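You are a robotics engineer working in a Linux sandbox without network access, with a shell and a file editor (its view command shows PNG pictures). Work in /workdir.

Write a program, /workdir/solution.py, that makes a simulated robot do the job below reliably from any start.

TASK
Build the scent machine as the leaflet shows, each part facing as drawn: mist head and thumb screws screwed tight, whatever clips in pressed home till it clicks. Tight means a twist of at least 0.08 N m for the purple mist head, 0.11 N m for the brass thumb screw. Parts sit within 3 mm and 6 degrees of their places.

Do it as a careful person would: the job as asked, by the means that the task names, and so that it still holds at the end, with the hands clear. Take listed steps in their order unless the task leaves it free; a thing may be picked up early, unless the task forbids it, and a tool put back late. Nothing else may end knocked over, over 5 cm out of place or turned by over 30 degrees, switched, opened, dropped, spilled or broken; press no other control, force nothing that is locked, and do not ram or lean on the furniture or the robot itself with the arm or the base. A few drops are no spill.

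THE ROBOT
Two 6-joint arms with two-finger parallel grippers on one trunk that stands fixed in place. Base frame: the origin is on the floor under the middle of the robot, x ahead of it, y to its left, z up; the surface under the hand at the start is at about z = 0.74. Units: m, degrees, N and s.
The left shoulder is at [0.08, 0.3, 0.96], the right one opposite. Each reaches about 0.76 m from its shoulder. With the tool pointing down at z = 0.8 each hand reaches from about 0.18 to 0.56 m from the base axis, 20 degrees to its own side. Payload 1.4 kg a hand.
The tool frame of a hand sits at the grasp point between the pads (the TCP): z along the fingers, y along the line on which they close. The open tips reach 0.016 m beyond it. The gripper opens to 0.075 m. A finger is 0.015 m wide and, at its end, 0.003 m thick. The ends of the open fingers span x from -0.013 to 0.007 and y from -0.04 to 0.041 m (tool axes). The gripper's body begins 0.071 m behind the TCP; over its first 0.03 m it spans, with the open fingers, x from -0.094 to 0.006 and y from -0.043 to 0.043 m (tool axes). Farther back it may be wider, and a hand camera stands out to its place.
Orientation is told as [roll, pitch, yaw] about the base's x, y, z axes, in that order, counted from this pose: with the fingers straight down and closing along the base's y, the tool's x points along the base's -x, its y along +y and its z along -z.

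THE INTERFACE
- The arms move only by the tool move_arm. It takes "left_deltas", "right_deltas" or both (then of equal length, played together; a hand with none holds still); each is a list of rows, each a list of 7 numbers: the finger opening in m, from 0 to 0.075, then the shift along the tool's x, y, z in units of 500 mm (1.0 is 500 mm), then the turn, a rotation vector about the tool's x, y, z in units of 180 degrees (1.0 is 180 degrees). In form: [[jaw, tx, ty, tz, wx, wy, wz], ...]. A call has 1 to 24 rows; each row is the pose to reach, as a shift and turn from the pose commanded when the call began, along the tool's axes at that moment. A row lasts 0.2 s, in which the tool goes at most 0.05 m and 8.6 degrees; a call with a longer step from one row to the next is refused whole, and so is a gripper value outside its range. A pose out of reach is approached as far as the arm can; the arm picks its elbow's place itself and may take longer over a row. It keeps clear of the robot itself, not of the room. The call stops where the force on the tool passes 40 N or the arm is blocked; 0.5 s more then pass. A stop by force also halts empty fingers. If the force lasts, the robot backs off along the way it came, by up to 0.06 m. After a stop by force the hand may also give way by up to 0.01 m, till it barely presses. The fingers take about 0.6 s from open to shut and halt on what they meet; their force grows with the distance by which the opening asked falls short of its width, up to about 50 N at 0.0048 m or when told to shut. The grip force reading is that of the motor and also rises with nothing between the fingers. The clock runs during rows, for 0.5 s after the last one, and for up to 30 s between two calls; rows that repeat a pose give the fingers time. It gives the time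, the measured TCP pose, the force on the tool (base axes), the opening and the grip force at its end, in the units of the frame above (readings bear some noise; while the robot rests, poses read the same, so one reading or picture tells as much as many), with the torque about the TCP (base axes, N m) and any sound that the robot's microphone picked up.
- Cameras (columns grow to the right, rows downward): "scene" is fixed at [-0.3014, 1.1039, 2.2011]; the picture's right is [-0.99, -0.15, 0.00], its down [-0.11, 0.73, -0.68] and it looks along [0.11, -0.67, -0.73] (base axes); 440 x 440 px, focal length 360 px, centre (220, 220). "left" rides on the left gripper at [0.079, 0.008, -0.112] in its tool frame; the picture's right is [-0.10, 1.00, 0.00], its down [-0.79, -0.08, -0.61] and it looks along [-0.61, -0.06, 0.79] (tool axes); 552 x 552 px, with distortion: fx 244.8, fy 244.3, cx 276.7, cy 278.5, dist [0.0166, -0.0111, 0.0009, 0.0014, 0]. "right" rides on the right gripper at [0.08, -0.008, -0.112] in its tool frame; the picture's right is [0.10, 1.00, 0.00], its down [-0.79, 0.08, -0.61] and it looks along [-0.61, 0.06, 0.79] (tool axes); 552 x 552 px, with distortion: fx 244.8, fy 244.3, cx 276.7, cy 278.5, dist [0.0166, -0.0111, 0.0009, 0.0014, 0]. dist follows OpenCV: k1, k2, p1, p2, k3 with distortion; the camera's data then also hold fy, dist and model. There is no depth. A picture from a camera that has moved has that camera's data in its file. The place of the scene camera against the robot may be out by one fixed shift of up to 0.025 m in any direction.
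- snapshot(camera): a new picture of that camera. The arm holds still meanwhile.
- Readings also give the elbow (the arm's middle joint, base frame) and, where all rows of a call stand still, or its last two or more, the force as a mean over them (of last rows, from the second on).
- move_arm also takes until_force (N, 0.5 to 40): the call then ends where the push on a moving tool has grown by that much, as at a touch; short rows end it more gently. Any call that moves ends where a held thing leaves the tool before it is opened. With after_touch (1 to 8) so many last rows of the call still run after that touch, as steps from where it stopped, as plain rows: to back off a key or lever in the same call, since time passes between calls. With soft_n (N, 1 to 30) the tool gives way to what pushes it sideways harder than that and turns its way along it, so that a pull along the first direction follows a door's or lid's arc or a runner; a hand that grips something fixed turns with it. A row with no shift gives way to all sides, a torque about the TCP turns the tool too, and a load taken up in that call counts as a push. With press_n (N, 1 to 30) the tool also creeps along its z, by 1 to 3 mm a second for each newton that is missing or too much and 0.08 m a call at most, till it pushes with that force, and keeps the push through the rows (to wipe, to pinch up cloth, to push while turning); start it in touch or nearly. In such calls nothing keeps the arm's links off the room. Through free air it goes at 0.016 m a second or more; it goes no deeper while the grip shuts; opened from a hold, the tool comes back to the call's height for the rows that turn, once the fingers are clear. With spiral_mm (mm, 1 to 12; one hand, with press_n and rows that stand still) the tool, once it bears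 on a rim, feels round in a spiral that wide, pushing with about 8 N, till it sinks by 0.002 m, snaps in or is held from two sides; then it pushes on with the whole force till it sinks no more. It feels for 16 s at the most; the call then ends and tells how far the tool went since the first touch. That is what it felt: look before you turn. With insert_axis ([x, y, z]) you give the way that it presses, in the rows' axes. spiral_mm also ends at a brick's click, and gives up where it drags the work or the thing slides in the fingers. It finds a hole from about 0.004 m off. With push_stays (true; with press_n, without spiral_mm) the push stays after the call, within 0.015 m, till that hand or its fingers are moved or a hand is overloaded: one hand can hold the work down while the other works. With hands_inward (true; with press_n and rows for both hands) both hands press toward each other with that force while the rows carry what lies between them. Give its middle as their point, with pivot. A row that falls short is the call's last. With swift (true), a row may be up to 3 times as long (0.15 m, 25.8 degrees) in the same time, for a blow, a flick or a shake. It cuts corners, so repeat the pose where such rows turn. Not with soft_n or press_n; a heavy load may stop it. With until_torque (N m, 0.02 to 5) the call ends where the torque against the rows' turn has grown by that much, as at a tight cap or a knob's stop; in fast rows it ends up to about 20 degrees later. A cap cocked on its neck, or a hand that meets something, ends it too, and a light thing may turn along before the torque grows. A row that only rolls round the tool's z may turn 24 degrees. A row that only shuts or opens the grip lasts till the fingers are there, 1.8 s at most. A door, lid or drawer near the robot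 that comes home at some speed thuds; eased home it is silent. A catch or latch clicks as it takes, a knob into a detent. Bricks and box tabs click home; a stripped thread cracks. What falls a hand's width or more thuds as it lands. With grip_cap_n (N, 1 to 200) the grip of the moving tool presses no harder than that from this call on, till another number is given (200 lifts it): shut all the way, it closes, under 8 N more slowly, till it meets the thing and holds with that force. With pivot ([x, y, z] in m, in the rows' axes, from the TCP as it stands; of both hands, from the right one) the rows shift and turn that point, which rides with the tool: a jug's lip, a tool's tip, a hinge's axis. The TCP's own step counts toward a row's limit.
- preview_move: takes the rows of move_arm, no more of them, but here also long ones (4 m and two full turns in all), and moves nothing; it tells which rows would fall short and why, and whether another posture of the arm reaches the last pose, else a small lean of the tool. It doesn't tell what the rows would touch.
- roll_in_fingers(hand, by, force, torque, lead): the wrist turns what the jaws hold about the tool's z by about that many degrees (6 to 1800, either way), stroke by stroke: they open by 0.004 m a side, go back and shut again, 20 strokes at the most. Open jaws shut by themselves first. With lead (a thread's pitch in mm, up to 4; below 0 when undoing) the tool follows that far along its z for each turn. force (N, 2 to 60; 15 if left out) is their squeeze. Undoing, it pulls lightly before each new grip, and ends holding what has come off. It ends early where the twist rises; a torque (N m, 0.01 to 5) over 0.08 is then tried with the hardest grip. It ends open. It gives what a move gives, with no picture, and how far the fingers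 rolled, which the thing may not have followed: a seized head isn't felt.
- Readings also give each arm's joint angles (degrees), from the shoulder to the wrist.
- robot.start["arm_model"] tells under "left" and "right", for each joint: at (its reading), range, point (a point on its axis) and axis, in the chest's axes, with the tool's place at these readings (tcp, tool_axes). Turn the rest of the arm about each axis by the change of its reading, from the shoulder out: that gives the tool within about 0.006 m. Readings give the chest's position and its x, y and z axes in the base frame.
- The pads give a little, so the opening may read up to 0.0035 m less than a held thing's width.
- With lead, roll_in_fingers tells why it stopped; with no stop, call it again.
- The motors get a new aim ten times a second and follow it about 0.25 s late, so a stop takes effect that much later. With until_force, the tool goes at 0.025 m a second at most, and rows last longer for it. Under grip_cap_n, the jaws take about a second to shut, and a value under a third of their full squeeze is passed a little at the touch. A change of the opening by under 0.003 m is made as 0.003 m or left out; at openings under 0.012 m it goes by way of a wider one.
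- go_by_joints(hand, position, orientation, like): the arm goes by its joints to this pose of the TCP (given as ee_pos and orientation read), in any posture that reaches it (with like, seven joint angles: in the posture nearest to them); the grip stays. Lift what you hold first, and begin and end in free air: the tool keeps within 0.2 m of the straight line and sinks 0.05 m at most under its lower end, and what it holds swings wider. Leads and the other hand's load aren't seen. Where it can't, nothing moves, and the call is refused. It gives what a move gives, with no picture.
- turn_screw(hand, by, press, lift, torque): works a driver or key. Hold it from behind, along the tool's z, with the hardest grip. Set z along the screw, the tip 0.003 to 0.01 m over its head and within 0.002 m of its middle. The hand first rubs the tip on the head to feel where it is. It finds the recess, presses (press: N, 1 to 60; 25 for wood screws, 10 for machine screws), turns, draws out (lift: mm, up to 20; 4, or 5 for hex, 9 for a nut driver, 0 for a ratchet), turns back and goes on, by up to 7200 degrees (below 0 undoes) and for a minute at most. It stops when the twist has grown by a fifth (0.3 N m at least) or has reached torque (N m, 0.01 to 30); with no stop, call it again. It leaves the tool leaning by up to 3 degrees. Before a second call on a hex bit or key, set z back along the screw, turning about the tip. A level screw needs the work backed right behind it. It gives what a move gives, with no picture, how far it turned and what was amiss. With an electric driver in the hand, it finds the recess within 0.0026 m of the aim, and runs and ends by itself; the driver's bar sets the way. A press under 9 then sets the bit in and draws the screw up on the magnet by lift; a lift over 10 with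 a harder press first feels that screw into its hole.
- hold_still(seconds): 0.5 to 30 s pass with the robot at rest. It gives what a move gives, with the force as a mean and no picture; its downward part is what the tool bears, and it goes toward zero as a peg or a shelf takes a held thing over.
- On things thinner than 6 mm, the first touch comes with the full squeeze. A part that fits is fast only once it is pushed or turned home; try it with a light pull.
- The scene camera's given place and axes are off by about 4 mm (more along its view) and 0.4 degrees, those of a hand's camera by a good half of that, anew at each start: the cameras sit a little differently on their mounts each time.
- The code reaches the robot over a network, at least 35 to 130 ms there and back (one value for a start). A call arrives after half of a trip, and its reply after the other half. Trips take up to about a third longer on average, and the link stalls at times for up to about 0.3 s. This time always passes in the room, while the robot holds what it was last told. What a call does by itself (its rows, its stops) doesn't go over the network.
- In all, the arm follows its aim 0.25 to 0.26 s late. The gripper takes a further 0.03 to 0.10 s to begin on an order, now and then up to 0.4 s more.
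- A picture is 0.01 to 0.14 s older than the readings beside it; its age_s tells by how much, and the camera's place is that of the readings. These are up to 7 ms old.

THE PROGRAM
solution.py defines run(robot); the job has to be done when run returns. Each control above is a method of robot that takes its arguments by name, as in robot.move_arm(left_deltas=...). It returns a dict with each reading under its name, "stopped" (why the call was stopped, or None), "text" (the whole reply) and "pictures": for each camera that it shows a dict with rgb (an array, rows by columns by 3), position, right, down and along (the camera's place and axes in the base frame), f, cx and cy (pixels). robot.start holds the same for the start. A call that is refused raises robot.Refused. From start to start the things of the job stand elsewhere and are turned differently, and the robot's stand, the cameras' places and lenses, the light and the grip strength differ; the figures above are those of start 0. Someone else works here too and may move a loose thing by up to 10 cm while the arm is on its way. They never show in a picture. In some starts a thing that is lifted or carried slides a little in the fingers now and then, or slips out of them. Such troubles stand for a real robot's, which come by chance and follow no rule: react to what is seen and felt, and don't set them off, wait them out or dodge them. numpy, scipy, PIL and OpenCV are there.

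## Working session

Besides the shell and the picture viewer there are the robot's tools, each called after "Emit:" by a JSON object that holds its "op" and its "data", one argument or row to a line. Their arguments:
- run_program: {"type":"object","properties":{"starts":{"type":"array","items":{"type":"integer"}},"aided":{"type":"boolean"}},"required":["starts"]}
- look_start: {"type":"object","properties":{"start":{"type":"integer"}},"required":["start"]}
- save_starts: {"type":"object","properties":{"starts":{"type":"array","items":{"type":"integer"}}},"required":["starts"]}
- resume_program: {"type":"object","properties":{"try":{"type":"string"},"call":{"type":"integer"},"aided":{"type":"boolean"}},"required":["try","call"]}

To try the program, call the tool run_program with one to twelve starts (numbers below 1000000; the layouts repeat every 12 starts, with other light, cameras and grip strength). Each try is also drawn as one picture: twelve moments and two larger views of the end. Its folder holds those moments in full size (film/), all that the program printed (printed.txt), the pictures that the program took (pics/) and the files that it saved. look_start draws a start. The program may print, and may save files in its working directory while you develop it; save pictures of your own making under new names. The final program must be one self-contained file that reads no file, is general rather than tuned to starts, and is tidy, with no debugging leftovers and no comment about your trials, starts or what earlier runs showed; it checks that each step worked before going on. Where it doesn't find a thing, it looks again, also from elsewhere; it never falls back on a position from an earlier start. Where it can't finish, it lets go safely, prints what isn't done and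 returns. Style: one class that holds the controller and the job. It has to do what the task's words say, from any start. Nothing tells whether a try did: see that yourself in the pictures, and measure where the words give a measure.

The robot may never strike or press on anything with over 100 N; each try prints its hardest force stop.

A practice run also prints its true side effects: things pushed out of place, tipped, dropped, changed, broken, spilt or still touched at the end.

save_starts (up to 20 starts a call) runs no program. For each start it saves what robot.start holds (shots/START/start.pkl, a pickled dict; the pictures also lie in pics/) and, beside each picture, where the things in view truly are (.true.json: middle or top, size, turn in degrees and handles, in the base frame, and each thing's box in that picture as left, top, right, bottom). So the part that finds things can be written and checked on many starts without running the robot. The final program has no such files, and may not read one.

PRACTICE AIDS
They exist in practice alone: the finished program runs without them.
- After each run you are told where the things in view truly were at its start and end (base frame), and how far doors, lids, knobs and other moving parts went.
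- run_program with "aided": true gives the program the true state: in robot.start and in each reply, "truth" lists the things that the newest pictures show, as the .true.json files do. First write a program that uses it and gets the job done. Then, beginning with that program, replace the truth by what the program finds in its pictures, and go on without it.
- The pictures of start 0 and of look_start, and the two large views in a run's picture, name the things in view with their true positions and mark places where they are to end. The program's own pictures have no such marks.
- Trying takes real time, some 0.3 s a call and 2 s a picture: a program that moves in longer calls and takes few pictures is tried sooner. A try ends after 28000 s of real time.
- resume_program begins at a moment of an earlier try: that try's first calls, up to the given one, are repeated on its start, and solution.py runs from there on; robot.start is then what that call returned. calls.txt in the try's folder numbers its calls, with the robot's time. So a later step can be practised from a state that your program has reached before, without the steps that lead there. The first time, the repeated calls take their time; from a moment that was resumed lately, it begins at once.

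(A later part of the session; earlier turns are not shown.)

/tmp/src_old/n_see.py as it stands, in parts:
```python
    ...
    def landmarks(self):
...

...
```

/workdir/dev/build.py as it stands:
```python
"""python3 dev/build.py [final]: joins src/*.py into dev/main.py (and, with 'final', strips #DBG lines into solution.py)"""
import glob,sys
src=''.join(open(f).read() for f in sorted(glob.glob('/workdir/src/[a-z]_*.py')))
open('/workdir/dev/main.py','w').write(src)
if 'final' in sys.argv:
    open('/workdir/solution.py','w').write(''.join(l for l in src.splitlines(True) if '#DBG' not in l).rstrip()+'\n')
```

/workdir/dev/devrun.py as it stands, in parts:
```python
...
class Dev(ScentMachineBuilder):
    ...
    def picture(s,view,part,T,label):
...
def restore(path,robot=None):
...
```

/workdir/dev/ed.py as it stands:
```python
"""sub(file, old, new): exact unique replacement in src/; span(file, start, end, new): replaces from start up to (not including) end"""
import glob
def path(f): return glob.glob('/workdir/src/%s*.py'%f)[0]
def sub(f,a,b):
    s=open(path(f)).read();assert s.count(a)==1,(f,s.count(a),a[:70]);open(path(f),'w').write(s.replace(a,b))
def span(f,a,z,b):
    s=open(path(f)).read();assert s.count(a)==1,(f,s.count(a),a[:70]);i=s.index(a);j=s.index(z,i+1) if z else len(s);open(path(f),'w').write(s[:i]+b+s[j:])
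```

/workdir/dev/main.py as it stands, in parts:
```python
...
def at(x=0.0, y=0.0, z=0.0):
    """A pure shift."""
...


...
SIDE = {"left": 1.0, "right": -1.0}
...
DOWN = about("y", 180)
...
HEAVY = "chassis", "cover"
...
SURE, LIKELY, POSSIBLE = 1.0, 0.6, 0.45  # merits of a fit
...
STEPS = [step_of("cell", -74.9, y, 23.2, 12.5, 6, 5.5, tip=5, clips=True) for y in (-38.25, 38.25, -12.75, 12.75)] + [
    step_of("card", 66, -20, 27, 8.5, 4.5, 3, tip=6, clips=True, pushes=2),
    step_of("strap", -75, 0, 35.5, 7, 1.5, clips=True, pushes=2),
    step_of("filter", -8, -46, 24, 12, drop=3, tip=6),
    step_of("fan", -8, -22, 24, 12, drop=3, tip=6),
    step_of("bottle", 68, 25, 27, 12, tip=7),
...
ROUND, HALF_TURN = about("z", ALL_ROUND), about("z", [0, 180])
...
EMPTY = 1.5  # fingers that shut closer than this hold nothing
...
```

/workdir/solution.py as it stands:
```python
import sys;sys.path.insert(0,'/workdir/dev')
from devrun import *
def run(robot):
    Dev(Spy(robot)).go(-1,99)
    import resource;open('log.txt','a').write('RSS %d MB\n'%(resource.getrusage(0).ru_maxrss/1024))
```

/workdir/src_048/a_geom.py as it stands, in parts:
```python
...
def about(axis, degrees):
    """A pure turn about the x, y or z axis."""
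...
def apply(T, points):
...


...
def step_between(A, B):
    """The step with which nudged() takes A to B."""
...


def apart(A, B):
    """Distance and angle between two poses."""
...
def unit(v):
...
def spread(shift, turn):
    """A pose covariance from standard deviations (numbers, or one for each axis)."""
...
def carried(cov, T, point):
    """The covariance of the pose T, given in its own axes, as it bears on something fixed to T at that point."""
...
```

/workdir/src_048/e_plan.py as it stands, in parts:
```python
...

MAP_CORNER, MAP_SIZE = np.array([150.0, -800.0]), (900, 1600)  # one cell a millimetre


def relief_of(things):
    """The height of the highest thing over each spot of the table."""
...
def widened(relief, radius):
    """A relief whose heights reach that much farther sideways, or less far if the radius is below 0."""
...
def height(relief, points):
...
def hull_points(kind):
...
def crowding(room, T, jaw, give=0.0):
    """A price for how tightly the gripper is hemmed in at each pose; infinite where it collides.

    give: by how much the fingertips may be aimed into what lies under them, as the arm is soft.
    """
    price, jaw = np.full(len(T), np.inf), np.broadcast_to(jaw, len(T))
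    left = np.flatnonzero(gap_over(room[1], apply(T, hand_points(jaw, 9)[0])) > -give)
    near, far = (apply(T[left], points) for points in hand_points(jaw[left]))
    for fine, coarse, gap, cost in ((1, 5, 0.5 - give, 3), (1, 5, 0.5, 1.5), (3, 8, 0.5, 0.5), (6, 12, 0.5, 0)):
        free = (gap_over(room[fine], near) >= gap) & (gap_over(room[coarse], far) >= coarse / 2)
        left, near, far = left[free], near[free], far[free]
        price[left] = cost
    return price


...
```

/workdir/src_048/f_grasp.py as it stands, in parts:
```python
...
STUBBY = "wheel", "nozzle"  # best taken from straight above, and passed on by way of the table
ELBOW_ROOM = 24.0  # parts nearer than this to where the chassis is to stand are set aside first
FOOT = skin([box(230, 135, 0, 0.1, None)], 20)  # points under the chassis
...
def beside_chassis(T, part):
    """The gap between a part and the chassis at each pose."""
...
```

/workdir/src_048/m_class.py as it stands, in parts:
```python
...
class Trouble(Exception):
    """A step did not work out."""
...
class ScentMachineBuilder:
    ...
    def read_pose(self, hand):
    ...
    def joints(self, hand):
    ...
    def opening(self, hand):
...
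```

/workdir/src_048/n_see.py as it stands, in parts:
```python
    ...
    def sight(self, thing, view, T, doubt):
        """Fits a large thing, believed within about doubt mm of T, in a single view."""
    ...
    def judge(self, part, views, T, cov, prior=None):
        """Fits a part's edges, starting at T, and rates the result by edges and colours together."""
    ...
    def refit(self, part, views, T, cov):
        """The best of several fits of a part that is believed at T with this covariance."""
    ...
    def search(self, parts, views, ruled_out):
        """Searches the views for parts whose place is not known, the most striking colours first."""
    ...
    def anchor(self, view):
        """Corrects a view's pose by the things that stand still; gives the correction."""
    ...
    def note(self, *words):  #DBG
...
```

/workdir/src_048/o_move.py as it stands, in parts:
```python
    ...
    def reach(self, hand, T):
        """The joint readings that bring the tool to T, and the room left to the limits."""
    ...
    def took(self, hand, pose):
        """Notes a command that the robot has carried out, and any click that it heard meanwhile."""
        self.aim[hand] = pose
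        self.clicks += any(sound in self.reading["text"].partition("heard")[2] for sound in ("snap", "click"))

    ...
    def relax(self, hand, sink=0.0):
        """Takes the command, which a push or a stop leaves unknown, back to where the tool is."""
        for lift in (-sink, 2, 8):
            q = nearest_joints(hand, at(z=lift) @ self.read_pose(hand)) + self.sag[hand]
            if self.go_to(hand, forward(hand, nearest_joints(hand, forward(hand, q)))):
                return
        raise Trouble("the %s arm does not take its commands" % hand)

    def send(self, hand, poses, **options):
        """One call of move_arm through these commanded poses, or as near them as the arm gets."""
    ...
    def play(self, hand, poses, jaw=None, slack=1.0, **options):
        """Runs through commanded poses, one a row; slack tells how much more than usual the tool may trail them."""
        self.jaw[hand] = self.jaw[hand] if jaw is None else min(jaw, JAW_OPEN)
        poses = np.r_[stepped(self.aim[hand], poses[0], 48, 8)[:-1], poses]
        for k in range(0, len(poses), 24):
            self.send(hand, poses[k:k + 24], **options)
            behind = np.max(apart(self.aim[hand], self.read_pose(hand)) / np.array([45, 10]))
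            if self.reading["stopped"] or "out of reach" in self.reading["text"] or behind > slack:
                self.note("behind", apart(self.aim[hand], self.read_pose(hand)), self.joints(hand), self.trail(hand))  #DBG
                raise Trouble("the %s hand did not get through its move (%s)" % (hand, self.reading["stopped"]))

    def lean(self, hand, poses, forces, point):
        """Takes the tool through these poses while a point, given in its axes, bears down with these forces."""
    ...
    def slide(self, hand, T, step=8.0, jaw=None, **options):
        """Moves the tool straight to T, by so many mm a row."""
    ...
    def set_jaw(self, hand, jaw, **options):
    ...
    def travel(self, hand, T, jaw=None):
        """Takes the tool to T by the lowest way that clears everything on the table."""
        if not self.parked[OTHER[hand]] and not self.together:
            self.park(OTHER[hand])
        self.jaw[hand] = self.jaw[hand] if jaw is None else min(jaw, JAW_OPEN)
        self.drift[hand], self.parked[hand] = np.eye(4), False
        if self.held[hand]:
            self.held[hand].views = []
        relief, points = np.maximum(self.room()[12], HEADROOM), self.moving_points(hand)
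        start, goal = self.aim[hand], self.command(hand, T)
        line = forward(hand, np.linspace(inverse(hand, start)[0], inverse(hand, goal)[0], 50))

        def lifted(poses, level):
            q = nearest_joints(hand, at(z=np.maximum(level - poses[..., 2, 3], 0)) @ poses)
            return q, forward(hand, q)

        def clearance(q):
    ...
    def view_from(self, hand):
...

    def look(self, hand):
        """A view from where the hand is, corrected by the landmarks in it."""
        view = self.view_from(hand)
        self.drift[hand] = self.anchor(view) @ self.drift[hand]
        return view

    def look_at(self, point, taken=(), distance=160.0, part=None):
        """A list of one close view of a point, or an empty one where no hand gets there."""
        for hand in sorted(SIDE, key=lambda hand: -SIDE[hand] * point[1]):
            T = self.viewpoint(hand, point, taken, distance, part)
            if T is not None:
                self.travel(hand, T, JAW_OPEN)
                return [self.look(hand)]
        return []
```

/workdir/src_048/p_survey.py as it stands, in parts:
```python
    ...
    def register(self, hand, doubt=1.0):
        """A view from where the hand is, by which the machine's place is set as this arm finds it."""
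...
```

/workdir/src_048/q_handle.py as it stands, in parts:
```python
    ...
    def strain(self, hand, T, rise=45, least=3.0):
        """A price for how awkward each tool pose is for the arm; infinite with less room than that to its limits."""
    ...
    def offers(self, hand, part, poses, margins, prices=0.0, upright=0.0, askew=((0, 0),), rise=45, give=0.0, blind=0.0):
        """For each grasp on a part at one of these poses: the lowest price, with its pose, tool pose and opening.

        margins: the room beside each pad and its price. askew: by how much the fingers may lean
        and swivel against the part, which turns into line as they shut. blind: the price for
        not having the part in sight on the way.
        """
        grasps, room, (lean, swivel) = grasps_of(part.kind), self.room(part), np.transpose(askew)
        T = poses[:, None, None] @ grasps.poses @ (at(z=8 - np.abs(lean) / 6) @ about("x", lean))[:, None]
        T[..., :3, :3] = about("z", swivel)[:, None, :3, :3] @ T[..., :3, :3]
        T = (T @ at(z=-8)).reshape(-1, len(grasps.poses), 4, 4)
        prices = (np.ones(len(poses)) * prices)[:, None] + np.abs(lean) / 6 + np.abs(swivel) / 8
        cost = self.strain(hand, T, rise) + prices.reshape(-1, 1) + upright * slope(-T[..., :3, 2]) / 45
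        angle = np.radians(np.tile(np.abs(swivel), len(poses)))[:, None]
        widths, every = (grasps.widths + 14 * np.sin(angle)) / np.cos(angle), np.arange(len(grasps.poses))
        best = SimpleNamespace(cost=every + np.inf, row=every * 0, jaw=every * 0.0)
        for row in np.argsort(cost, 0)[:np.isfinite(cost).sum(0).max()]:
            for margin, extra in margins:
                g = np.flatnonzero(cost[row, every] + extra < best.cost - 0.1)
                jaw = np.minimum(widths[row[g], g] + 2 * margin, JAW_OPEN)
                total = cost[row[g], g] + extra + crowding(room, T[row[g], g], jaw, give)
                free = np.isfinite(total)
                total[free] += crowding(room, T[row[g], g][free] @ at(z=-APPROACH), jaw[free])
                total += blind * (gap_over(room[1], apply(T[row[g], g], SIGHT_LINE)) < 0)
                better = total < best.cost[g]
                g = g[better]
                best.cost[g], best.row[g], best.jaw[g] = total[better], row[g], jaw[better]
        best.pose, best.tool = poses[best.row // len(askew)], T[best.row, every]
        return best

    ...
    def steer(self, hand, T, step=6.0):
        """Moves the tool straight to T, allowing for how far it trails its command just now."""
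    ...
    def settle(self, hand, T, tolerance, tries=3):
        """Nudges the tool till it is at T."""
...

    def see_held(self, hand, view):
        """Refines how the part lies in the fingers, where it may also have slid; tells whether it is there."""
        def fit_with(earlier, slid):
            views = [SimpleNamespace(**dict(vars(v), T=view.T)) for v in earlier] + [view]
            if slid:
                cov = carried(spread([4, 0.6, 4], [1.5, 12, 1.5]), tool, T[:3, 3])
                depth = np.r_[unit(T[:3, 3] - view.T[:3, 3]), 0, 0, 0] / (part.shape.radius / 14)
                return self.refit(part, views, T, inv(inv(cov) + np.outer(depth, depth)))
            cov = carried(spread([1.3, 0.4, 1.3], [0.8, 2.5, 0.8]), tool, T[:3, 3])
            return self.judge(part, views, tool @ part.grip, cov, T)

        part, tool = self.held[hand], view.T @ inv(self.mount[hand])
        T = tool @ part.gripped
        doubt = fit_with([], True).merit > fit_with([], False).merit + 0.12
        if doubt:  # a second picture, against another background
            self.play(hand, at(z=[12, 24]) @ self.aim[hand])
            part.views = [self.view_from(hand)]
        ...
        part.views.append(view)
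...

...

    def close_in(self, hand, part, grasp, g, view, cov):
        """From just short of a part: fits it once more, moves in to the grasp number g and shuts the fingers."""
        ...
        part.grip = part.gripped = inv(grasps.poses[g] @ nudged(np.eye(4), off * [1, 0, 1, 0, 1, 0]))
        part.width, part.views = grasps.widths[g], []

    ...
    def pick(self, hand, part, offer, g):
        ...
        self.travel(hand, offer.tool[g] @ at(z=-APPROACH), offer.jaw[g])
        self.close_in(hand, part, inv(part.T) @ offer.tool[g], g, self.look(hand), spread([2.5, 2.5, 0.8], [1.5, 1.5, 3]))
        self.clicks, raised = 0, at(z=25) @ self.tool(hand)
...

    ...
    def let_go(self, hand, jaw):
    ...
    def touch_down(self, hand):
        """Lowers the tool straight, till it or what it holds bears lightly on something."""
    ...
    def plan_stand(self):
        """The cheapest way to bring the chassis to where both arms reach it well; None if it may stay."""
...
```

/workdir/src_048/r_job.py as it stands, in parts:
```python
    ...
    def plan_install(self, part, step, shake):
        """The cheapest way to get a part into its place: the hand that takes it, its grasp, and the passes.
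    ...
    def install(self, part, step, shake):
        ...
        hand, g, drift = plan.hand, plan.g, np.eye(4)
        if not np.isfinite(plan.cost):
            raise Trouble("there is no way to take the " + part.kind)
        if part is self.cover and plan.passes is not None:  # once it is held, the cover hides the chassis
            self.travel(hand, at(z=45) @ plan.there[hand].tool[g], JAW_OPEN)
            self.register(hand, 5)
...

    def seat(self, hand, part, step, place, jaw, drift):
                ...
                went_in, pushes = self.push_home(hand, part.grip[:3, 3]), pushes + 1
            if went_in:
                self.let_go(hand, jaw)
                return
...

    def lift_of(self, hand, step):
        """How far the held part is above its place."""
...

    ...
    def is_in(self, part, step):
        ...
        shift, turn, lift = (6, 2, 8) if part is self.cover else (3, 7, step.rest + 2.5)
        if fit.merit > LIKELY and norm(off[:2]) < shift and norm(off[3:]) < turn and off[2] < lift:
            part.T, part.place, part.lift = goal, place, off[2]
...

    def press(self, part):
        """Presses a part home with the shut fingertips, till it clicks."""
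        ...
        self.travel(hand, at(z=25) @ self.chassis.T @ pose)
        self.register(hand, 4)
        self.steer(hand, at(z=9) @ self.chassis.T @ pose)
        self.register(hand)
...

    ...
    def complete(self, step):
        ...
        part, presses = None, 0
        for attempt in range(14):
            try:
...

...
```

```bash
cd /workdir; cat dev/devrun.py; cat /tmp/t2.py; cat /tmp/t5.py; ls runs/048_start76 | head -20; cat src/a_geom.py | sed -n 1,140p
```

```text
"""development wrapper: logs calls, records pictures, checkpoints"""
import os;os.environ['OMP_NUM_THREADS']='1';os.environ['OPENBLAS_NUM_THREADS']='1'
import sys,pickle,time,traceback,shutil,zlib;sys.path.insert(0,'/workdir/dev')
import main
from main import *
cv2.setNumThreads(1);main.print=lambda *a:None
np.set_printoptions(precision=2,suppress=True,linewidth=200,legacy='1.25')
def fmt(w): return ' '.join('%.2f'%x if isinstance(x,float) else str(x) for x in w).replace('array','')
class Spy:
    def __init__(s,robot,n=0):s.r=robot;s.n=n;s.start=robot.start;s.Refused=robot.Refused;s.log=open('log.txt','a',buffering=1);s.t0=time.time();s.truth=None;s.seen={}
    def __getattr__(s,k):
        def f(**a):
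            s.n+=1;r=getattr(s.r,k)(**a)
            if r.get('truth'):
                s.truth=r['truth']
                for t in s.truth:s.seen[t['name'],tuple(np.round(np.array(t['centre'])*100))]=t
            if k!='snapshot':
                h=a.get('hand') or ('left' if 'left_deltas' in a else 'right')
                extra=[l for l in r['text'].split('\n') if not l.startswith(('clock','left_','right_','chest')) and ('joints allow' not in l or 'reach' in l)]
                s.log.write('#%d t%.0f %s %s %s F%s w%.1f g%.0f %s\n'%(s.n,r['clock'],k,h[0],{x:(len(y) if 'deltas' in x else y) for x,y in a.items() if x not in('hand','insert_axis','position','orientation','like')},r[h+'_force'],r[h+'_gripper_width']*1e3,r[h+'_grip_force'],' | '.join(extra).replace('; the commanded pose is now the measured one','').replace('tool went since the first touch','went')))
            return r
        return f
class Dev(ScentMachineBuilder):
    def note(s,*w):s.robot.log.write('  '+fmt(w)+'\n')
    def snap(s,hand):
        v=super().snap(hand);v.n=s.robot.n;s.note('snap #%d'%v.n,hand);return v
    def picture(s,view,part,T,label):
        import off
        r=min(max(part.shape.radius*1.4,35),130);os.makedirs('c',exist_ok=True)
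        cv2.imwrite('c/%04d_%s.png'%(view.n,label),off.crop(view,T[:3,3],r,[(part.shape,T)],300,'%d %s %s'%(view.n,label,part.kind),s.others(part)))
    def true(s,*kinds):
        from truth import short
        L=[(short(t['name']),np.array(t['centre'])*1e3-[0,0,740],t['yaw'],t['tilt']) for t in s.robot.truth or []]
        C=[at(p[0],p[1],0)@about('z',y) for n,p,y,t in L if n=='chassis']
        for n,p,y,t in L:
            if n in kinds and (n!='cell' or p[2]>24 or len(kinds)>1):
                if C and n!='chassis' and norm(p[:2]-C[0][:2,3])<135:s.note('TRUE(ch)',n,apply(inv(C[0]),p[None])[0],'yaw %.0f tilt %.1f'%((y-step_between(np.eye(4),C[0])[5]+180)%360-180,t))
                elif n=='chassis' or not C:s.note('TRUE',n,p,'yaw %.0f tilt %.1f'%(y,t))
    def save(s,tag):
        d={k:v for k,v in vars(s).items() if k not in('robot','last_room','views') or k=='views' and tag=='stock'};d['reading']={k:v for k,v in s.reading.items() if k!='pictures'}
        A=[*s.large.values(),*s.parts];d['truth']=getattr(s.robot,'seen',None)
        for t in A:t.shape=None
        open('ck_%s.pkl'%tag,'wb').write(zlib.compress(pickle.dumps((s.robot.n,d)),1))
        for t in A:t.shape=SHAPES[t.kind]
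        s.note('CHECKPOINT',tag,'call',s.robot.n,'clock %.0f real %.0f cpu %.0f'%(s.reading['clock'],time.time()-s.robot.t0,time.process_time()))
    def complete(s,step):
        k=[x is step for x in STEPS].index(True);s.save('s%d'%k);s.note('STEP',k,step.kind);super().complete(step);s.note('DONE',k,step.kind)
    def go(s,first=0,last=99):
        try:
            if first<0:s.prepare()
            for step in STEPS[max(first,0):last]:s.complete(step)
            s.save('end');s.stand_clear()
        except Exception:s.note('EXC',traceback.format_exc()[-900:]);s.stand_clear()
def restore(path,robot=None):
    n,d=pickle.loads(zlib.decompress(open(path,'rb').read()));b=Dev.__new__(Dev);vars(b).update(d);b.last_room=(None,None)
    for t in [*b.large.values(),*b.parts]:
        t.shape=SHAPES[t.kind]
        vars(t).setdefault('turned',0.)
    if robot:b.robot=Spy(robot,n)
    else:b.note=b.picture=lambda *w:None
    return b
import sys;sys.path.insert(0,'/workdir/dev')
from devrun import *
for n in sys.argv[1:]:
  for k in (16,17):
    try:b=restore('/workdir/runs/%s/ck_s%d.pkl'%(n,k))
    except Exception as e: print(n,k,e);continue
    step=STEPS[k];part=[p for p in b.parts if p.kind==step.kind][0]
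    b.note=lambda *w:print('  ',fmt(w))
    t=time.time();print(n,step.kind,part.T[:3,3],part.T[2,2]);p=b.plan_install(part,step,0);print('   t %.1f'%(time.time()-t))
import sys;sys.path.insert(0,'/workdir/dev')
from devrun import *
b=restore('/workdir/runs/048_start78/ck_s10.pkl');part=[p for p in b.parts if p.kind=='tube'][0]
print(step_between(np.eye(4),b.chassis.T))
g=grasps_of('tube')
for x in (-26.4,0,30,-60):
  for y in (71,73.9,77,-73):
    part.T=b.chassis.T@at(x,y,5)@about('y',-84);part.turns=SYMMETRY['tube']
    o=b.ways_to_take(part,True);print(x,y,[round((o[h].cost+g.prices).min(),1) for h in SIDE])
c
calls.txt
ck_stock.pkl
film
film.png
log.txt
pics
printed.txt
solution.py
"""Builds the scent machine with two arms, guided by the hand cameras.

Lengths are in mm and angles in degrees, in the robot's base axes with the table top at z = 0.
Poses are 4x4 matrices; most helpers also take stacks of them.
"""
from functools import lru_cache, partial
from itertools import islice, product
from types import SimpleNamespace

import cv2
import numpy as np
from numpy.linalg import inv, norm
from scipy.ndimage import distance_transform_edt
from scipy.optimize import least_squares
from scipy.spatial.transform import Rotation

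# ---------------------------------------------------------------- rigid motions


def at(x=0.0, y=0.0, z=0.0):
    """A pure shift."""
    p = np.stack(np.broadcast_arrays(x, y, z), -1)
    T = np.zeros(p.shape[:-1] + (4, 4)) + np.eye(4)
    T[..., :3, 3] = p
    return T


def about(axis, degrees):
    """A pure turn about the x, y or z axis."""
    a, k = np.radians(degrees), "xyz".index(axis)
    i, j = (k + 1) % 3, (k + 2) % 3
    T = np.zeros(np.shape(a) + (4, 4)) + np.eye(4)
    T[..., i, i] = T[..., j, j] = np.cos(a)
    T[..., j, i], T[..., i, j] = np.sin(a), -np.sin(a)
    return T


def apply(T, points):
    return points @ np.swapaxes(T[..., :3, :3], -1, -2) + T[..., None, :3, 3]


def nudged(T, step):
    """T shifted by step[:3] and turned about its own origin by the rotation vector step[3:]."""
    step = np.asarray(step, float)
    turn = Rotation.from_rotvec(step[..., 3:].reshape(-1, 3), degrees=True).as_matrix()
    out = at(*np.moveaxis(T[..., :3, 3] + step[..., :3], -1, 0))
    out[..., :3, :3] = turn.reshape(step.shape[:-1] + (3, 3)) @ T[..., :3, :3]
    return out


def step_between(A, B):
    """The step with which nudged() takes A to B."""
    turn = B[..., :3, :3] @ np.swapaxes(A[..., :3, :3], -1, -2)
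    w = Rotation.from_matrix(turn.reshape(-1, 3, 3)).as_rotvec(degrees=True)
    return np.concatenate([B[..., :3, 3] - A[..., :3, 3], w.reshape(turn.shape[:-1])], -1)


def apart(A, B):
    """Distance and angle between two poses."""
    step = step_between(A, B)
    return norm(step[..., :3], axis=-1), norm(step[..., 3:], axis=-1)


def unit(v):
    return v / (norm(v, axis=-1, keepdims=True) + 1e-12)


def slope(v):
    """The angle of a unit vector from straight up."""
    return np.degrees(np.arccos(np.clip(v[..., 2], -1, 1)))


def levelled(T, z):
    """T set upright at the height z."""
    return at(T[0, 3], T[1, 3], z) @ about("z", np.degrees(np.arctan2(T[1, 0], T[0, 0])))


def spread(shift, turn):
    """A pose covariance from standard deviations (numbers, or one for each axis)."""
    return np.diag(np.r_[np.ones(3) * shift, np.ones(3) * turn] ** 2)


def carried(cov, T, point):
    """The covariance of the pose T, given in its own axes, as it bears on something fixed to T at that point."""
    lever = np.eye(6)
    lever[:3, 3:] = np.radians(np.cross(point - T[:3, 3], np.eye(3)))
    lever = lever @ np.kron(np.eye(2), T[:3, :3])
    return lever @ cov @ lever.T


# ---------------------------------------------------------------- the arms

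SIDE = {"left": 1.0, "right": -1.0}
OTHER = {"left": "right", "right": "left"}
TABLE_HEIGHT = 740.0
DOWN = about("y", 180)
JOINT_MIN = np.array([-148.0, -88, 26, -87, 3, -117])
JOINT_MAX = np.array([173.0, 118, 143, 87, 177, 117])  # with the elbow folded farther, the hand meets the body
SHOULDER_X, SHOULDER_Y, SHOULDER_Z, SHOULDER_OUT = 60.0, 300.0, 220.0, 20.0
UPPER_ARM, FOREARM, FOREARM_RISE, WRIST = 264.0, 245.0, 60.0, 74.0
WRIST_TO_TCP = np.array([44.0, 0.0, 166.3])
JOINT_STIFFNESS = np.array([80.0, 80, 80, 11, 11, 11])  # N m for each radian


def forward(hand, q):
    """The tool pose for six joint angles."""
    s = SIDE[hand]
    q1, q2, q3, q4, q5, q6 = np.moveaxis(np.asarray(q, float), -1, 0)
    return (at(SHOULDER_X, s * SHOULDER_Y, SHOULDER_Z) @ about("z", -s * q1) @ at(SHOULDER_OUT)
            @ about("y", q2) @ at(z=UPPER_ARM) @ about("y", q3 - 90) @ at(FOREARM, 0, FOREARM_RISE)
            @ about("y", q4 - 90) @ at(z=-WRIST) @ about("x", s * (q5 - 90)) @ about("z", s * q6)
            @ DOWN @ at(*WRIST_TO_TCP))


def inverse(hand, T, least_bend=0.0):
    """Joint angles for a tool pose, and the room left to the limits (below 0: out of reach)."""
    s, R = SIDE[hand], T[..., :3, :3]
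    wrist = T[..., :3, 3] - R @ WRIST_TO_TCP - [SHOULDER_X, s * SHOULDER_Y, SHOULDER_Z]
    heading = np.arctan2(wrist[..., 1], wrist[..., 0])
    c, n = np.cos(heading), np.sin(heading)

    def in_arm_plane(v):
        return v[..., 0] * c + v[..., 1] * n, v[..., 1] * c - v[..., 0] * n, v[..., 2]

    out, left, up = in_arm_plane(R[..., 2])
    roll, pitch = np.arcsin(np.clip(left, -1, 1)), np.arctan2(-out, -up)
    cp, sp = np.cos(pitch), np.sin(pitch)
    out, left, up = in_arm_plane(-R[..., 0])
    spin = np.arctan2(left * np.cos(roll) + (out * sp + up * cp) * np.sin(roll), out * cp - up * sp)
    reach = np.hypot(wrist[..., 0], wrist[..., 1]) - SHOULDER_OUT + WRIST * sp
    height = wrist[..., 2] + WRIST * cp
    lower, span = np.hypot(FOREARM, FOREARM_RISE), np.hypot(reach, height)
    bend = np.arccos(np.clip((span ** 2 - UPPER_ARM ** 2 - lower ** 2) / (2 * UPPER_ARM * lower),
                             -1, np.cos(np.radians(least_bend))))
    q2 = np.arctan2(reach, height) - np.arctan2(lower * np.sin(bend), UPPER_ARM + lower * np.cos(bend))
    q3 = bend + np.arctan2(FOREARM_RISE, FOREARM)
    q = np.degrees(np.stack([-s * heading, q2, q3, pitch + np.pi - q2 - q3, np.pi / 2 + s * roll, s * spin], -1))
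    return q, np.minimum(np.minimum(q - JOINT_MIN, JOINT_MAX - q).min(-1), UPPER_ARM + lower - span)
```

```bash
cd /workdir/dev; sed -n 140,292p ../src/a_geom.py; tail -5 ../runs/048_start76/log.txt; cat > /tmp/m1.py <<'E'
import sys;sys.path.insert(0,'/workdir/dev')
from devrun import *
import resource,tracemalloc
def rss(): return resource.getrusage(0).ru_maxrss//1024
b=restore('/workdir/runs/048_start76/ck_stock.pkl');print('restored',rss(),len(b.views))
v=b.views[0]
print({k:(x.shape,str(x.dtype),x.nbytes//1024) for k,x in vars(v).items() if isinstance(x,np.ndarray)})
tracemalloc.start()
views=[v for v in b.views if not hasattr(v,'point')];close=[v for v in b.views if hasattr(v,'point')]
t=time.time();b.search(b.parts,b.views,[]);print('search',tracemalloc.get_traced_memory()[1]>>20,rss(),time.time()-t);tracemalloc.reset_peak()
t=time.time();p=b.plan_stand();print('stand',tracemalloc.get_traced_memory()[1]>>20,rss(),time.time()-t);tracemalloc.reset_peak()
E
python3 /tmp/m1.py
```

```text
def nearest_joints(hand, T):
    """Joint angles within the limits that bring the tool to T, or near it with the elbow still bent."""
    return np.clip(inverse(hand, T, 14)[0], JOINT_MIN, JOINT_MAX)


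def joint_give(hand, q, point):
    """How far the soft joints give for each newton with which a point, given in the tool's axes, bears down."""
    z = apply(forward(hand, q + 0.01 * np.eye(7, 6)), point[None])[:, 0, 2]
    levers = np.degrees((z[6] - z[:6]) / 0.01) / 1000
    return np.degrees(levers / JOINT_STIFFNESS)


def joint_errors(errors, q):
    """What the joint readings miss: an offset each, and the give of the arm under its own weight."""
    upper = np.sin(np.radians(q[..., 1]))
    lower = np.sin(np.radians(q[..., 1] + q[..., 2] - 10))
    tool = np.sin(np.radians(q[..., 1] + q[..., 2] + q[..., 3]))
    load = np.stack([upper + 0.6 * lower + 0.25 * tool, lower + 0.4 * tool, tool], -1)
    out = errors[:6] + 0 * q
    out[..., 1:4] += errors[6:9] * load
    return out


def true_pose(hand, errors, q):
    """Where the tool truly is. errors: 6 joint offsets, 3 gives, the arm's shift, the fingers' nudge."""
    return at(*errors[9:12]) @ forward(hand, q + joint_errors(errors, q)) @ nudged(np.eye(4), errors[12:])


def joints_for(hand, errors, T):
    """The joint readings at which the tool is truly at T, and the room left to the limits."""
    q, room = inverse(hand, at(*-errors[9:12]) @ T @ inv(nudged(np.eye(4), errors[12:])))
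    q = q - joint_errors(errors, q - errors[:6])
    return q, np.minimum(room, np.minimum(q - JOINT_MIN, JOINT_MAX - q).min(-1))


# ---------------------------------------------------------------- solids made of convex pieces


def prism(low, high, colour, sharp=True, rims=True):
    """A convex piece between two rings of corners, both counter-clockwise seen from the second."""
    return SimpleNamespace(corners=np.array([low, high], float), colour=colour, sharp=sharp, rims=rims, depth=0)


def rectangle(x0, x1, y0, y1, z):
    return [(x0, y0, z), (x1, y0, z), (x1, y1, z), (x0, y1, z)]


def box(length, width, z0, z1, colour, x=0.0, y=0.0):
    sides = x - length / 2, x + length / 2, y - width / 2, y + width / 2
    return prism(rectangle(*sides, z0), rectangle(*sides, z1), colour)


def cylinder(diameter, z0, z1, colour, x=0.0, y=0.0, top=None):
    a = np.radians(np.arange(0, 360, 18) + 9)
    rings = [np.c_[x + 0.504 * d * np.cos(a), y + 0.504 * d * np.sin(a), 0 * a + z]
             for d, z in ((diameter, z0), (top or diameter, z1))]
    return prism(*rings, colour, sharp=False)


def disc(diameter, z, colour, x=0.0, y=0.0):
    """A round mark or hole on an upper face."""
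    return cylinder(diameter, z - 0.8, z + 0.1, colour, x, y)


def patch(length, width, z, colour, x=0.0, y=0.0):
    """A square-cornered mark or pocket on an upper face."""
    return box(length, width, z - 0.8, z + 0.1, colour, x, y)


def pocket(mark, depth):
    """Makes a mark the mouth of a pocket."""
    mark.depth = depth
    return mark


def placed(T, pieces):
    return [prism(*apply(T, p.corners), p.colour, p.sharp, p.rims) for p in pieces]


def solid(pieces, spacing=1.5):
    """Bounding planes and edge samples of a union of convex pieces."""
    planes, edges, count, faces = [], [], 0, 2 + max(piece.corners.shape[1] for piece in pieces)
    for piece in pieces:
        low, high = piece.corners
        n = len(low)
        ring, on = np.arange(n), (np.arange(n) + 1) % n
        side = unit(np.cross(low[on] - low, high - low))
        up = np.tile(unit(np.cross(low[1] - low[0], low[2] - low[1])), (n, 1))
        normals = np.r_[side, up[:1], -up[:1]]
        planes.append(np.resize(np.c_[normals, (normals * np.r_[low, high[:1], low[:1]]).sum(1)], (faces, 4)))
        kinds = [(on, on + n, side, side[on], (piece.sharp, False))]
        if piece.rims:
            kinds += [(ring, on, side, -up, (True, True)), (ring + n, on + n, side, up, (True, True))]
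        edges += [np.c_[a + count, b + count, n1, n2, np.tile(flags, (n, 1))] for a, b, n1, n2, flags in kinds]
        count += 2 * n
    corners, edges = np.concatenate([p.corners.reshape(-1, 3) for p in pieces]), np.concatenate(edges)
    length = norm(corners[edges[:, 1].astype(int)] - corners[edges[:, 0].astype(int)], axis=1)
    repeats = np.ceil(length / spacing).astype(int) * (length > 1 - 0.4 * edges[:, 9])
    share = np.concatenate([(np.arange(k) + 0.5) / k for k in repeats if k])
    edges, length = np.repeat(edges, repeats, 0), np.repeat(length / np.maximum(repeats, 1), repeats)
    ends = edges[:, :2].astype(int)
    along = corners[ends[:, 1]] - corners[ends[:, 0]]
    points = corners[ends[:, 0]] + share[:, None] * along
    centres = np.array([p.corners.mean((0, 1)) for p in pieces])
    shape = SimpleNamespace(pieces=pieces, planes=np.array(planes), corners=corners, centres=centres,
                            radii=np.array([norm(p.corners - c, axis=2).max() for p, c in zip(pieces, centres)]),
                            radius=norm(corners, axis=1).max(), templates=None)
    keep = depth_in(shape, points) < 0.3
    shape.points, shape.tangents, shape.lengths = points[keep], unit(along[keep]), length[keep]
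    shape.normals, shape.sharp = edges[keep, 2:8].reshape(-1, 2, 3), edges[keep, 8] > 0
    shape.ends, shape.share = ends[keep], share[keep]  #DBG
    return shape


def depth_in(shape, points):
    """How deep each point lies in a solid; below 0 it is at least that far outside."""
    flat = points.reshape(-1, 3)
    depth = [(planes[:, 3] - flat @ planes[:, :3].T).min(1) for planes in shape.planes]
    return np.max(depth, 0).reshape(points.shape[:-1])


def cast(shape, origins, rays):
    """How far each ray runs till it enters a solid, and which piece it meets there."""
    origins = np.broadcast_to(origins, rays.shape)
    along = rays @ shape.centres.T - (rays * origins).sum(1)[:, None]
    away = (shape.centres ** 2).sum(1) - 2 * origins @ shape.centres.T + (origins ** 2).sum(1)[:, None]
    i, k = np.nonzero(away - along ** 2 < shape.radii ** 2)
    planes = shape.planes[k]
    gap = planes[..., 3] - 0.05 - np.einsum("ijk,ik->ij", planes[..., :3], origins[i])
    rate = np.einsum("ijk,ik->ij", planes[..., :3], rays[i]) + 1e-12
    enter = np.where(rate < 0, gap / rate, 0).max(1)
    hit = enter < np.where(rate > 0, gap / rate, np.inf).min(1)
    run = np.full(along.shape, np.inf)
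    run[i[hit], k[hit]] = enter[hit]
    return run.min(1), run.argmin(1)


def skin(pieces, spacing):
    """Points strewn over the faces of some pieces."""
    points = []
    for piece in pieces:
        low, high = piece.corners
        rings = list(np.linspace(low, high, int(norm(high - low, axis=1).max() / spacing) + 2))
        for cap in piece.corners if piece.rims else ():
            rings += list(np.linspace(cap, cap * 0 + cap.mean(0), int(norm(cap.std(0)) / spacing) + 2)[1:])
        for ring in rings:
            for a, b in zip(ring, np.roll(ring, -1, 0)):
                points += list(np.linspace(a, b, int(norm(b - a) / spacing) + 1, endpoint=False))
    points = np.array(points)
    return points[np.unique(np.round(points / (0.6 * spacing)), axis=0, return_index=True)[1]]


#114 t240 move_arm l {'left_deltas': 11} F[-1.0, 2.0, -0.3] w75.0 g0 
  snap #115 left
  anchor left 0.70 997.57 [-1.62  0.27 -1.12 -0.06 -0.07 -0.22]
  examine nozzle [(0.87, 0.71, ([ 0.23, -0.6 ,  0.37, -0.26,  1.14,  0.37])), (0.9, 0.73, ([  0.48,  -0.53,   0.08,  -1.07,   0.78, -67.32]))]
  stand [141.09] 12.77
restored 320 43
{'image': ((350, 552, 3), 'int16', 1132), 'codes': ((350, 552), 'int32', 754), 'free': ((350, 552), 'uint8', 188), 'T': ((4, 4), 'float64', 0), 'focal': ((2,), 'float64', 0), 'centre': ((2,), 'float64', 0), 'q': ((6,), 'float64', 0)}
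search 189 386 95.02642965316772
stand 318 664 15.019165754318237
```

```bash
cd /workdir/dev; python3 - <<'E'
from ed import *
sub('e','''    price, jaw = np.full(len(T), np.inf), np.broadcast_to(jaw, len(T))
    left =''','''    price, jaw = np.full(len(T), np.inf), np.broadcast_to(jaw, len(T))
    if len(T) > BATCH:
        return np.concatenate([crowding(room, T[k:k + BATCH], jaw[k:k + BATCH], give) for k in range(0, len(T), BATCH)])
    left =''')
sub('e','''# one cell a millimetre
''','''# one cell a millimetre
BATCH = 400  # so many poses are tested at a time
''')
sub('q','''        cost = self.strain(hand, T, rise) + prices''','''        cost = np.array([self.strain(hand, row, rise) for row in T])
        cost += prices''')
E
cd ..; python3 dev/build.py; sed -i 's/^t=time.time();b.search/#/' /tmp/m1.py; cat >> /tmp/m1.py <<'E'
E
cat > /tmp/m2.py <<'E'
import sys;sys.path.insert(0,'/workdir/dev')
from devrun import *
import resource,tracemalloc
def rss(): return resource.getrusage(0).ru_maxrss//1024
print('start',rss())
tracemalloc.start()
for k in range(18):
    b=restore('/workdir/runs/048_start71/ck_s%d.pkl'%k)
    step=STEPS[k];part=b.cover if step.kind=='cover' else [p for p in b.parts if p.kind==step.kind and p.place is None][0]
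    tracemalloc.reset_peak();t=time.time()
    if k==0:
        b.plan_stand();print('stand',tracemalloc.get_traced_memory()[1]>>20,rss(),time.time()-t);tracemalloc.reset_peak();t=time.time()
    if k in (1,2,3,15):continue
    p=b.plan_install(part,step,0);print(step.kind,tracemalloc.get_traced_memory()[1]>>20,rss(),'%.1f'%(time.time()-t),p.cost,p.passes and len(p.passes))
E
python3 /tmp/m2.py
```

```text
start 96
stand 55 164 0.9614498615264893
cell 30 164 1.3 3.95834377577419 []
card 79 198 4.3 8.063865711850706 2
strap 31 198 0.5 4.1110276579864315 []
filter 39 198 0.7 0.5000131681570509 []
fan 88 198 1.1 5.200106537206934 1
bottle 83 198 0.7 5.290645054457636 1
pump 35 198 1.4 2.40319039463649 []
tube 37 198 1.9 0.30039207938942847 []
bridge 38 198 0.7 1.8963757824571765 []
mist head 91 198 3.9 5.546610114797407 []
cover 22 198 0.1 2.455555555555555 []
screw 30 198 1.0 2.688894874000226 []
wheel 30 198 1.1 0.9182402625069137 []
nozzle 26 198 1.1 1.3720190298011155 []
```

```bash
cd /workdir/dev; cat ed.py; python3 - <<'E'
from ed import *
# relax / took
sub('o','''        self.aim[hand] = pose
        self.clicks''','''        self.aim[hand] = self.read_pose(hand) if "pose is now the measured" in self.reading["text"] else pose
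        self.clicks''')
sub('o','''        """Takes the command, which a push or a stop leaves unknown, back to where the tool is."""''','''        """Takes the command, which a push leaves unknown, back to where the tool is, unless the other hand is too near."""''')
sub('o','''                return
        raise Trouble("the %s arm does not take its commands" % hand)
''','''                return
''')
sub('o','''            behind = np.max(apart(self.aim[hand], self.read_pose(hand)) / np.array([45, 10]))
''','''            behind = np.max(apart(self.aim[hand], self.read_pose(hand)) / np.array([45, 10])) - self.sag[hand].any() / 2
''')
span('o','''    def look(self, hand):''','''    def look_at(''','''    def look(self, hand, part):
        """A view of a part from where the hand is, corrected by the machine if that is near, or by the landmarks."""
        view, base = self.view_from(hand), self.base()
        self.drift[hand] = self.anchor(view) @ self.drift[hand]
        if part and part.kind not in HEAVY and beside_chassis(self.chassis.T, part) < ELBOW_ROOM:
            seen = self.sight(base, view, base.T, 5)
            self.note("by machine", seen.support, step_between(base.T, seen.T))  #DBG
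            if seen.support > 0.55:
                self.drift[hand], view.T = (base.T @ inv(seen.T) @ T for T in (self.drift[hand], view.T))
        return view

''')
sub('o','return [self.look(hand)]','return [self.look(hand, part)]')
E
grep -n "def look_at" -B3 -A3 ../src/o_move.py; grep -h "measured one" ../runs/048_start7*/calls.txt | cut -c1-250 | head -5; head -c 600 ../runs/048_start71/calls.txt; grep -h "stopped\|Stopped" ../runs/048_start7*/log.txt | sed 's/.*g[0-9]* //' | sed 's/[0-9.-]\+/N/g' | sort | uniq -c | sort -rn | head -20
```

```text
"""sub(file, old, new): exact unique replacement in src/; span(file, start, end, new): replaces from start up to (not including) end"""
import glob
def path(f): return glob.glob('/workdir/src/%s*.py'%f)[0]
def sub(f,a,b):
    s=open(path(f)).read();assert s.count(a)==1,(f,s.count(a),a[:70]);open(path(f),'w').write(s.replace(a,b))
def span(f,a,z,b):
    s=open(path(f)).read();assert s.count(a)==1,(f,s.count(a),a[:70]);i=s.index(a);j=s.index(z,i+1) if z else len(s);open(path(f),'w').write(s[:i]+b+s[j:])
160-                self.drift[hand], view.T = (base.T @ inv(seen.T) @ T for T in (self.drift[hand], view.T))
161-        return view
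162-
163:    def look_at(self, point, taken=(), distance=160.0, part=None):
164-        """A list of one close view of a point, or an empty one where no hand gets there."""
165-        for hand in sorted(SIDE, key=lambda hand: -SIDE[hand] * point[1]):
166-            T = self.viewpoint(hand, point, taken, distance, part)
1 0.9 s go_by_joints
2 1.8 s go_by_joints
3 3.6 s move_arm
4 3.7 s snapshot
5 6.7 s move_arm
6 6.7 s snapshot
7 10.0 s move_arm
8 10.1 s snapshot
9 11.9 s move_arm
10 11.9 s snapshot
11 15.1 s move_arm
12 15.2 s snapshot
13 18.0 s move_arm
14 18.0 s snapshot
15 19.6 s move_arm
16 19.7 s snapshot
17 22.1 s move_arm
18 22.1 s snapshot
19 25.8 s move_arm
20 27.5 s move_arm
21 27.6 s snapshot
22 30.6 s move_arm
23 30.6 s snapshot
24 33.8 s move_arm
25 33.9 s snapshot
26 35.7 s move_arm
27 35.7 s snapshot
28 38.9 s move_arm
29 39.0 s snapshot
30 41.8 s move_arm
31 41.8 s snapshot
32 43.4 s move_arm     21 stopped in row N (right hand): the torque grew by the amount asked
      7 stopped in row N (left hand): the torque grew by the amount asked
      6 the left went: [N, N, N] | stopped in row N (left hand): it sank and bears again, or is held from two sides
      4 the right went: [N, N, N] | stopped in row N (right hand): it sank and bears again, or is held from two sides
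```

```bash
cd /workdir/dev; grep -h "passed\|force on\|blocked" ../runs/048_start*/log.txt | cut -c1-260 | head -5; python3 - <<'E'
from ed import *
span('q','''    def see_held(self, hand, view):''','''    def close_in(''','''    def fit_held(self, hand, views, slide, swing):
        """Fits the held part in views of it, where it may have slid and swung about that much since it was gripped."""
        part, camera = self.held[hand], views[-1].T
        tool, views = camera @ inv(self.mount[hand]), [SimpleNamespace(**dict(vars(view), T=camera)) for view in views]
        T, slid = tool @ part.gripped, slide > 2
        cov = carried(spread([slide, 0.4 + 0.2 * slid, slide], [0.8 + 0.7 * slid, swing, 0.8 + 0.7 * slid]), tool, T[:3, 3])
        if slid or part.kind in FAINT:  # distance is judged worst
            depth = np.r_[unit(T[:3, 3] - camera[:3, 3]), 0, 0, 0] / (part.shape.radius / 14 if slid else 0.5)
            cov = inv(inv(cov) + np.outer(depth, depth))
        fit = self.refit(part, views, T, cov) if slid else self.judge(part, views, tool @ part.grip, cov, T)
        fit.grip, fit.slid = inv(tool) @ fit.T, slid
        self.note("held", part.kind, slide, swing, fit.merit, fit.support, step_between(part.gripped, fit.grip))  #DBG
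        return fit

    def see_held(self, hand, view, free=True):
        """How the held part lies in the fingers; a hand that is free takes a second picture if it seems to have moved."""
        part = self.held[hand]
        swings, views = part.touched or part.kind in ("card", *HEAVY), [view]
        rest = 1.3, 2.5 if swings else 0.8
        still, swung = self.fit_held(hand, views, *rest), self.fit_held(hand, views, 4, 12)
        doubt = swung.merit > still.merit + 0.12
        if doubt and free:  # against another background
            self.play(hand, at(z=[12, 24]) @ self.aim[hand])
            part.views = [self.view_from(hand)]
            self.play(hand, at(z=[-12, -24]) @ self.aim[hand])
            views = part.views + views
            swung = self.fit_held(hand, views, 4, 12)
        if part.views:
            still = self.fit_held(hand, part.views[-2:] + [view], *rest)
        if doubt:
            swung.merit -= 0.02 if swings else 0.12
            moved = max(swung, self.fit_held(hand, views, 4, 1.5), key=lambda fit: fit.merit)
            if moved.merit > max(still.merit + 0.14, LIKELY) and moved.support > still.support + 0.04:
                return moved
        return still

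    def check_held(self, hand, view):
        """Refines the grip on the held part by a view, and makes sure that it is still there."""
        part = self.held[hand]
        if self.opening(hand) < max(part.width - 4.5, EMPTY):
            raise Trouble("the %s has slipped out" % part.kind)
        fit = self.see_held(hand, view)
        self.note("HELD", part.kind, "slid" * fit.slid, fit.merit, step_between(part.gripped, fit.grip))  #DBG
        self.picture(view, part, fit.T, "held")  #DBG
        part.views.append(view)
        part.unseen = 0 if fit.merit > 0.4 else part.unseen + 1
        if part.unseen > 1:
            raise Trouble("the %s is not in the fingers as it should be" % part.kind)
        if not part.unseen:
            part.grip, part.gripped = fit.grip, fit.grip if fit.slid else part.gripped
        part.T = view.T @ inv(self.mount[hand]) @ part.grip

''')
sub('q','''        part.width, part.views = grasps.widths[g], []''','''        part.width, part.views, part.touched, part.unseen = grasps.widths[g], [], False, 0''')
sub('q','''            self.held[hand].views = []
        while''','''            self.held[hand].views, self.held[hand].touched = [], True
        while''')
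sub('q','g, self.look(hand), spread','g, self.look(hand, part), spread')
sub('f','''ELBOW_ROOM =''','''FAINT = "bottle", "tube", "mist head"  # their outlines tell little about their distance
ELBOW_ROOM =''')
sub('r','''            if went_in:
                self.let_go(hand, jaw)''','''            if went_in and (self.clicks or self.in_line(hand, part, step, place, attempt < 3)):
                self.let_go(hand, jaw)''')
sub('r','''    def lift_of(self''','''    def in_line(self, hand, part, step, place, by_sight):
        """Whether the held part has gone down in its place, and not beside it or askew."""
        goal = self.chassis.T @ place
        off = step_between(goal, self.tool(hand) @ part.grip)
        if by_sight and part is not self.cover:
            view = self.view_from(hand)
            fit = self.see_held(hand, view, False)
            self.picture(view, part, fit.T, "line")  #DBG
            off = step_between(goal, fit.T) if fit.slid else off
        self.note("in line", part.kind, off)  #DBG
        return norm(off[:2]) < 6.5 and off[2] < max(step.rest, step.drop) + 7 and norm(off[3:5]) < 12

    def lift_of(self''')
sub('r','fit.merit > LIKELY and norm(off[:2]) < shift','fit.merit > 0.5 and norm(off[:2]) < shift')
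sub('r','for attempt in range(14):','for attempt in range(24):')
span('r','''    def press(self, part):''','''        self.register(hand, 4)
        self.steer(hand, at(z=9)''','''    def point_at(self, part, T):
        """Brings a hand's shut fingertips over the origin of T, on top of a part; gives it and its pose from T."""
        yaw, pitch = (a.ravel() for a in np.meshgrid(np.arange(0, 360, 15), (0, 15, 30, -15)))
        poses = about("z", yaw) @ about("y", -pitch) @ DOWN @ at(np.where(pitch > 0, 3, -1), 0, -16)
        T, across = T @ poses, 2 * np.abs(poses[:, 0, 0]) * (part.kind in ("cell", "card"))
        price = crowding(self.room(part), at(z=1) @ T, 0) + across + np.abs(pitch) / 20 + 0.3 * self.rng.random(len(T))
        cost = {hand: price + self.strain(hand, T) + self.parked[hand]
                + np.abs(self.reach(hand, T)[0] - self.joints(hand)).max(1) / 200 for hand in SIDE}
        hand = min(SIDE, key=lambda hand: cost[hand].min())
        if not np.isfinite(cost[hand].min()):
            raise Trouble("the fingertips cannot get at the " + part.kind)
        self.set_jaw(hand, 0, grip_cap_n=15)
        self.travel(hand, at(z=25) @ T[cost[hand].argmin()])
        return hand, poses[cost[hand].argmin()]

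    def drag(self, part):
        """Draws a part that cannot be taken where it lies toward the open, with the fingertips on top of it."""
        points = apply(part.T, hull_points(part.kind))
        ways = np.linspace(0, 35, 16)[:, None, None] * ROUND[:, :3, 0]
        room = distance_transform_edt(self.table & (self.room(part)[1] < points[:, 2].min() + 4))
        ends = points + ways[:, :, None]
        gain = np.minimum(height(room, ends), 30) - norm(ends[..., :2] - [420, 0], axis=-1) / 4
        top = at(*part.T[:2, 3], height(widened(relief_of([part]), 3), part.T[:3, 3]))
        hand, pose = self.point_at(part, top)
        self.look(hand, part)
        self.settle(hand, at(z=5) @ top @ pose, 1.0, 4)
        self.touch_down(hand)
        self.lean(hand, at(*ways[:, gain.mean((0, 2)).argmax()].T) @ self.tool(hand), 3, np.array([0, 0, 16.0]))
        self.relax(hand)
        self.slide(hand, at(z=30) @ self.tool(hand))

    def press(self, part):
        """Presses a part home with the shut fingertips, till it clicks."""
        top = at(*part.place[:2, 3], apply(part.place, part.shape.corners)[:, 2].max() + max(part.lift, 0))
        hand, pose = self.point_at(part, self.chassis.T @ top)
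        pose = top @ pose
''')
sub('r','''        if not np.isfinite(plan.cost):
            raise Trouble("there is no way to take the " + part.kind)
        if part is self.cover and''','''        if not np.isfinite(plan.cost):
            self.drag(part)
            raise Trouble("there was no way to take the " + part.kind)
        if part is self.cover and''')
E
sed -i "s/vars(t).setdefault('turned',0.)/vars(t).setdefault('turned',0.);vars(t).setdefault('touched',False);vars(t).setdefault('unseen',0)/" devrun.py; cd ..; python3 dev/build.py; grep -n "CHECKPOINT\|TROUBLE" runs/048_start78/log.txt | head -40; grep -n "CHECKPOINT\|TROUBLE" runs/048_start70/log.txt | head -30
```

```text
#254 t468 move_arm l {'left_deltas': 2, 'grip_cap_n': 45} F[0.0, 0.1, -0.6] w14.3 g0 stops so far: 1, the hardest at 40 N | stopped in row 1 (left hand): the force on the tool passed its limit at 40 N (the readings are from after the stop)
  TROUBLE the left hand did not get through its move (stopped in row 1 (left hand): the force on the tool passed its limit at 40 N (the readings are from after the stop); the commanded pose is now the measured one) 
169:  CHECKPOINT stock call 92 clock 172 real 178 cpu 30
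417:  CHECKPOINT s0 call 160 clock 323 real 489 cpu 106
494:  CHECKPOINT s1 call 206 clock 394 real 529 cpu 109
579:  TROUBLE the cell did not click 
613:  CHECKPOINT s2 call 281 clock 502 real 588 cpu 114
627:  TROUBLE the cell is not where it was 
712:  CHECKPOINT s3 call 342 clock 594 real 648 cpu 119
799:  CHECKPOINT s4 call 393 clock 666 real 693 cpu 124
819:  TROUBLE the fingers shut to 11 mm on the card 
917:  CHECKPOINT s5 call 471 clock 793 real 781 cpu 132
991:  CHECKPOINT s6 call 516 clock 857 real 819 cpu 136
1057:  CHECKPOINT s7 call 556 clock 915 real 853 cpu 140
1221:  CHECKPOINT s8 call 654 clock 1057 real 953 cpu 147
1283:  CHECKPOINT s9 call 690 clock 1104 real 990 cpu 151
1367:  CHECKPOINT s10 call 740 clock 1184 real 1046 cpu 156
1508:  TROUBLE the tube does not sit in its place 
1594:  TROUBLE there is no way to take the tube 
1607:  TROUBLE there is no way to take the tube 
1620:  TROUBLE there is no way to take the tube 
2087:  TROUBLE the tube is not to be found 
2336:  TROUBLE the tube is not to be found 
2591:  TROUBLE there is no way to take the tube 
2604:  TROUBLE there is no way to take the tube 
3119:  TROUBLE the tube is not to be found 
3377:  TROUBLE there is no way to take the tube 
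3390:  TROUBLE there is no way to take the tube 
3403:  TROUBLE there is no way to take the tube 
3897:  TROUBLE the tube is not to be found 
4194:  TROUBLE the tube is not to be found 
173:  CHECKPOINT stock call 92 clock 175 real 178 cpu 32
415:  CHECKPOINT s0 call 157 clock 326 real 487 cpu 105
497:  CHECKPOINT s1 call 208 clock 404 real 532 cpu 110
583:  CHECKPOINT s2 call 263 clock 484 real 582 cpu 118
669:  CHECKPOINT s3 call 318 clock 567 real 632 cpu 122
771:  CHECKPOINT s4 call 384 clock 676 real 708 cpu 127
903:  CHECKPOINT s5 call 471 clock 834 real 816 cpu 133
1102:  TROUBLE the strap does not go in 
1178:  CHECKPOINT s6 call 633 clock 1112 real 1024 cpu 146
1245:  CHECKPOINT s7 call 674 clock 1168 real 1058 cpu 149
1315:  TROUBLE the fan does not sit in its place 
1377:  TROUBLE the fingers shut to 0 mm on the fan 
1961:  TROUBLE the fan is not where it was 
2514:  TROUBLE the fingers shut to 0 mm on the fan 
2882:  TROUBLE the fan is not where it was 
3046:  TROUBLE the fingers shut to 0 mm on the fan 
3068:  TROUBLE the fingers shut to 0 mm on the fan 
3632:  TROUBLE the fan is not to be found 
3758:  TROUBLE the fan is not where it was 
3880:  TROUBLE the left hand did not get through its move (None) 
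4186:  TROUBLE the fingers shut to 0 mm on the fan 
4657:  TROUBLE the fan is not to be found 
5023:  TROUBLE the fan is not to be found 
5349:  TROUBLE the fan is not to be found 
```

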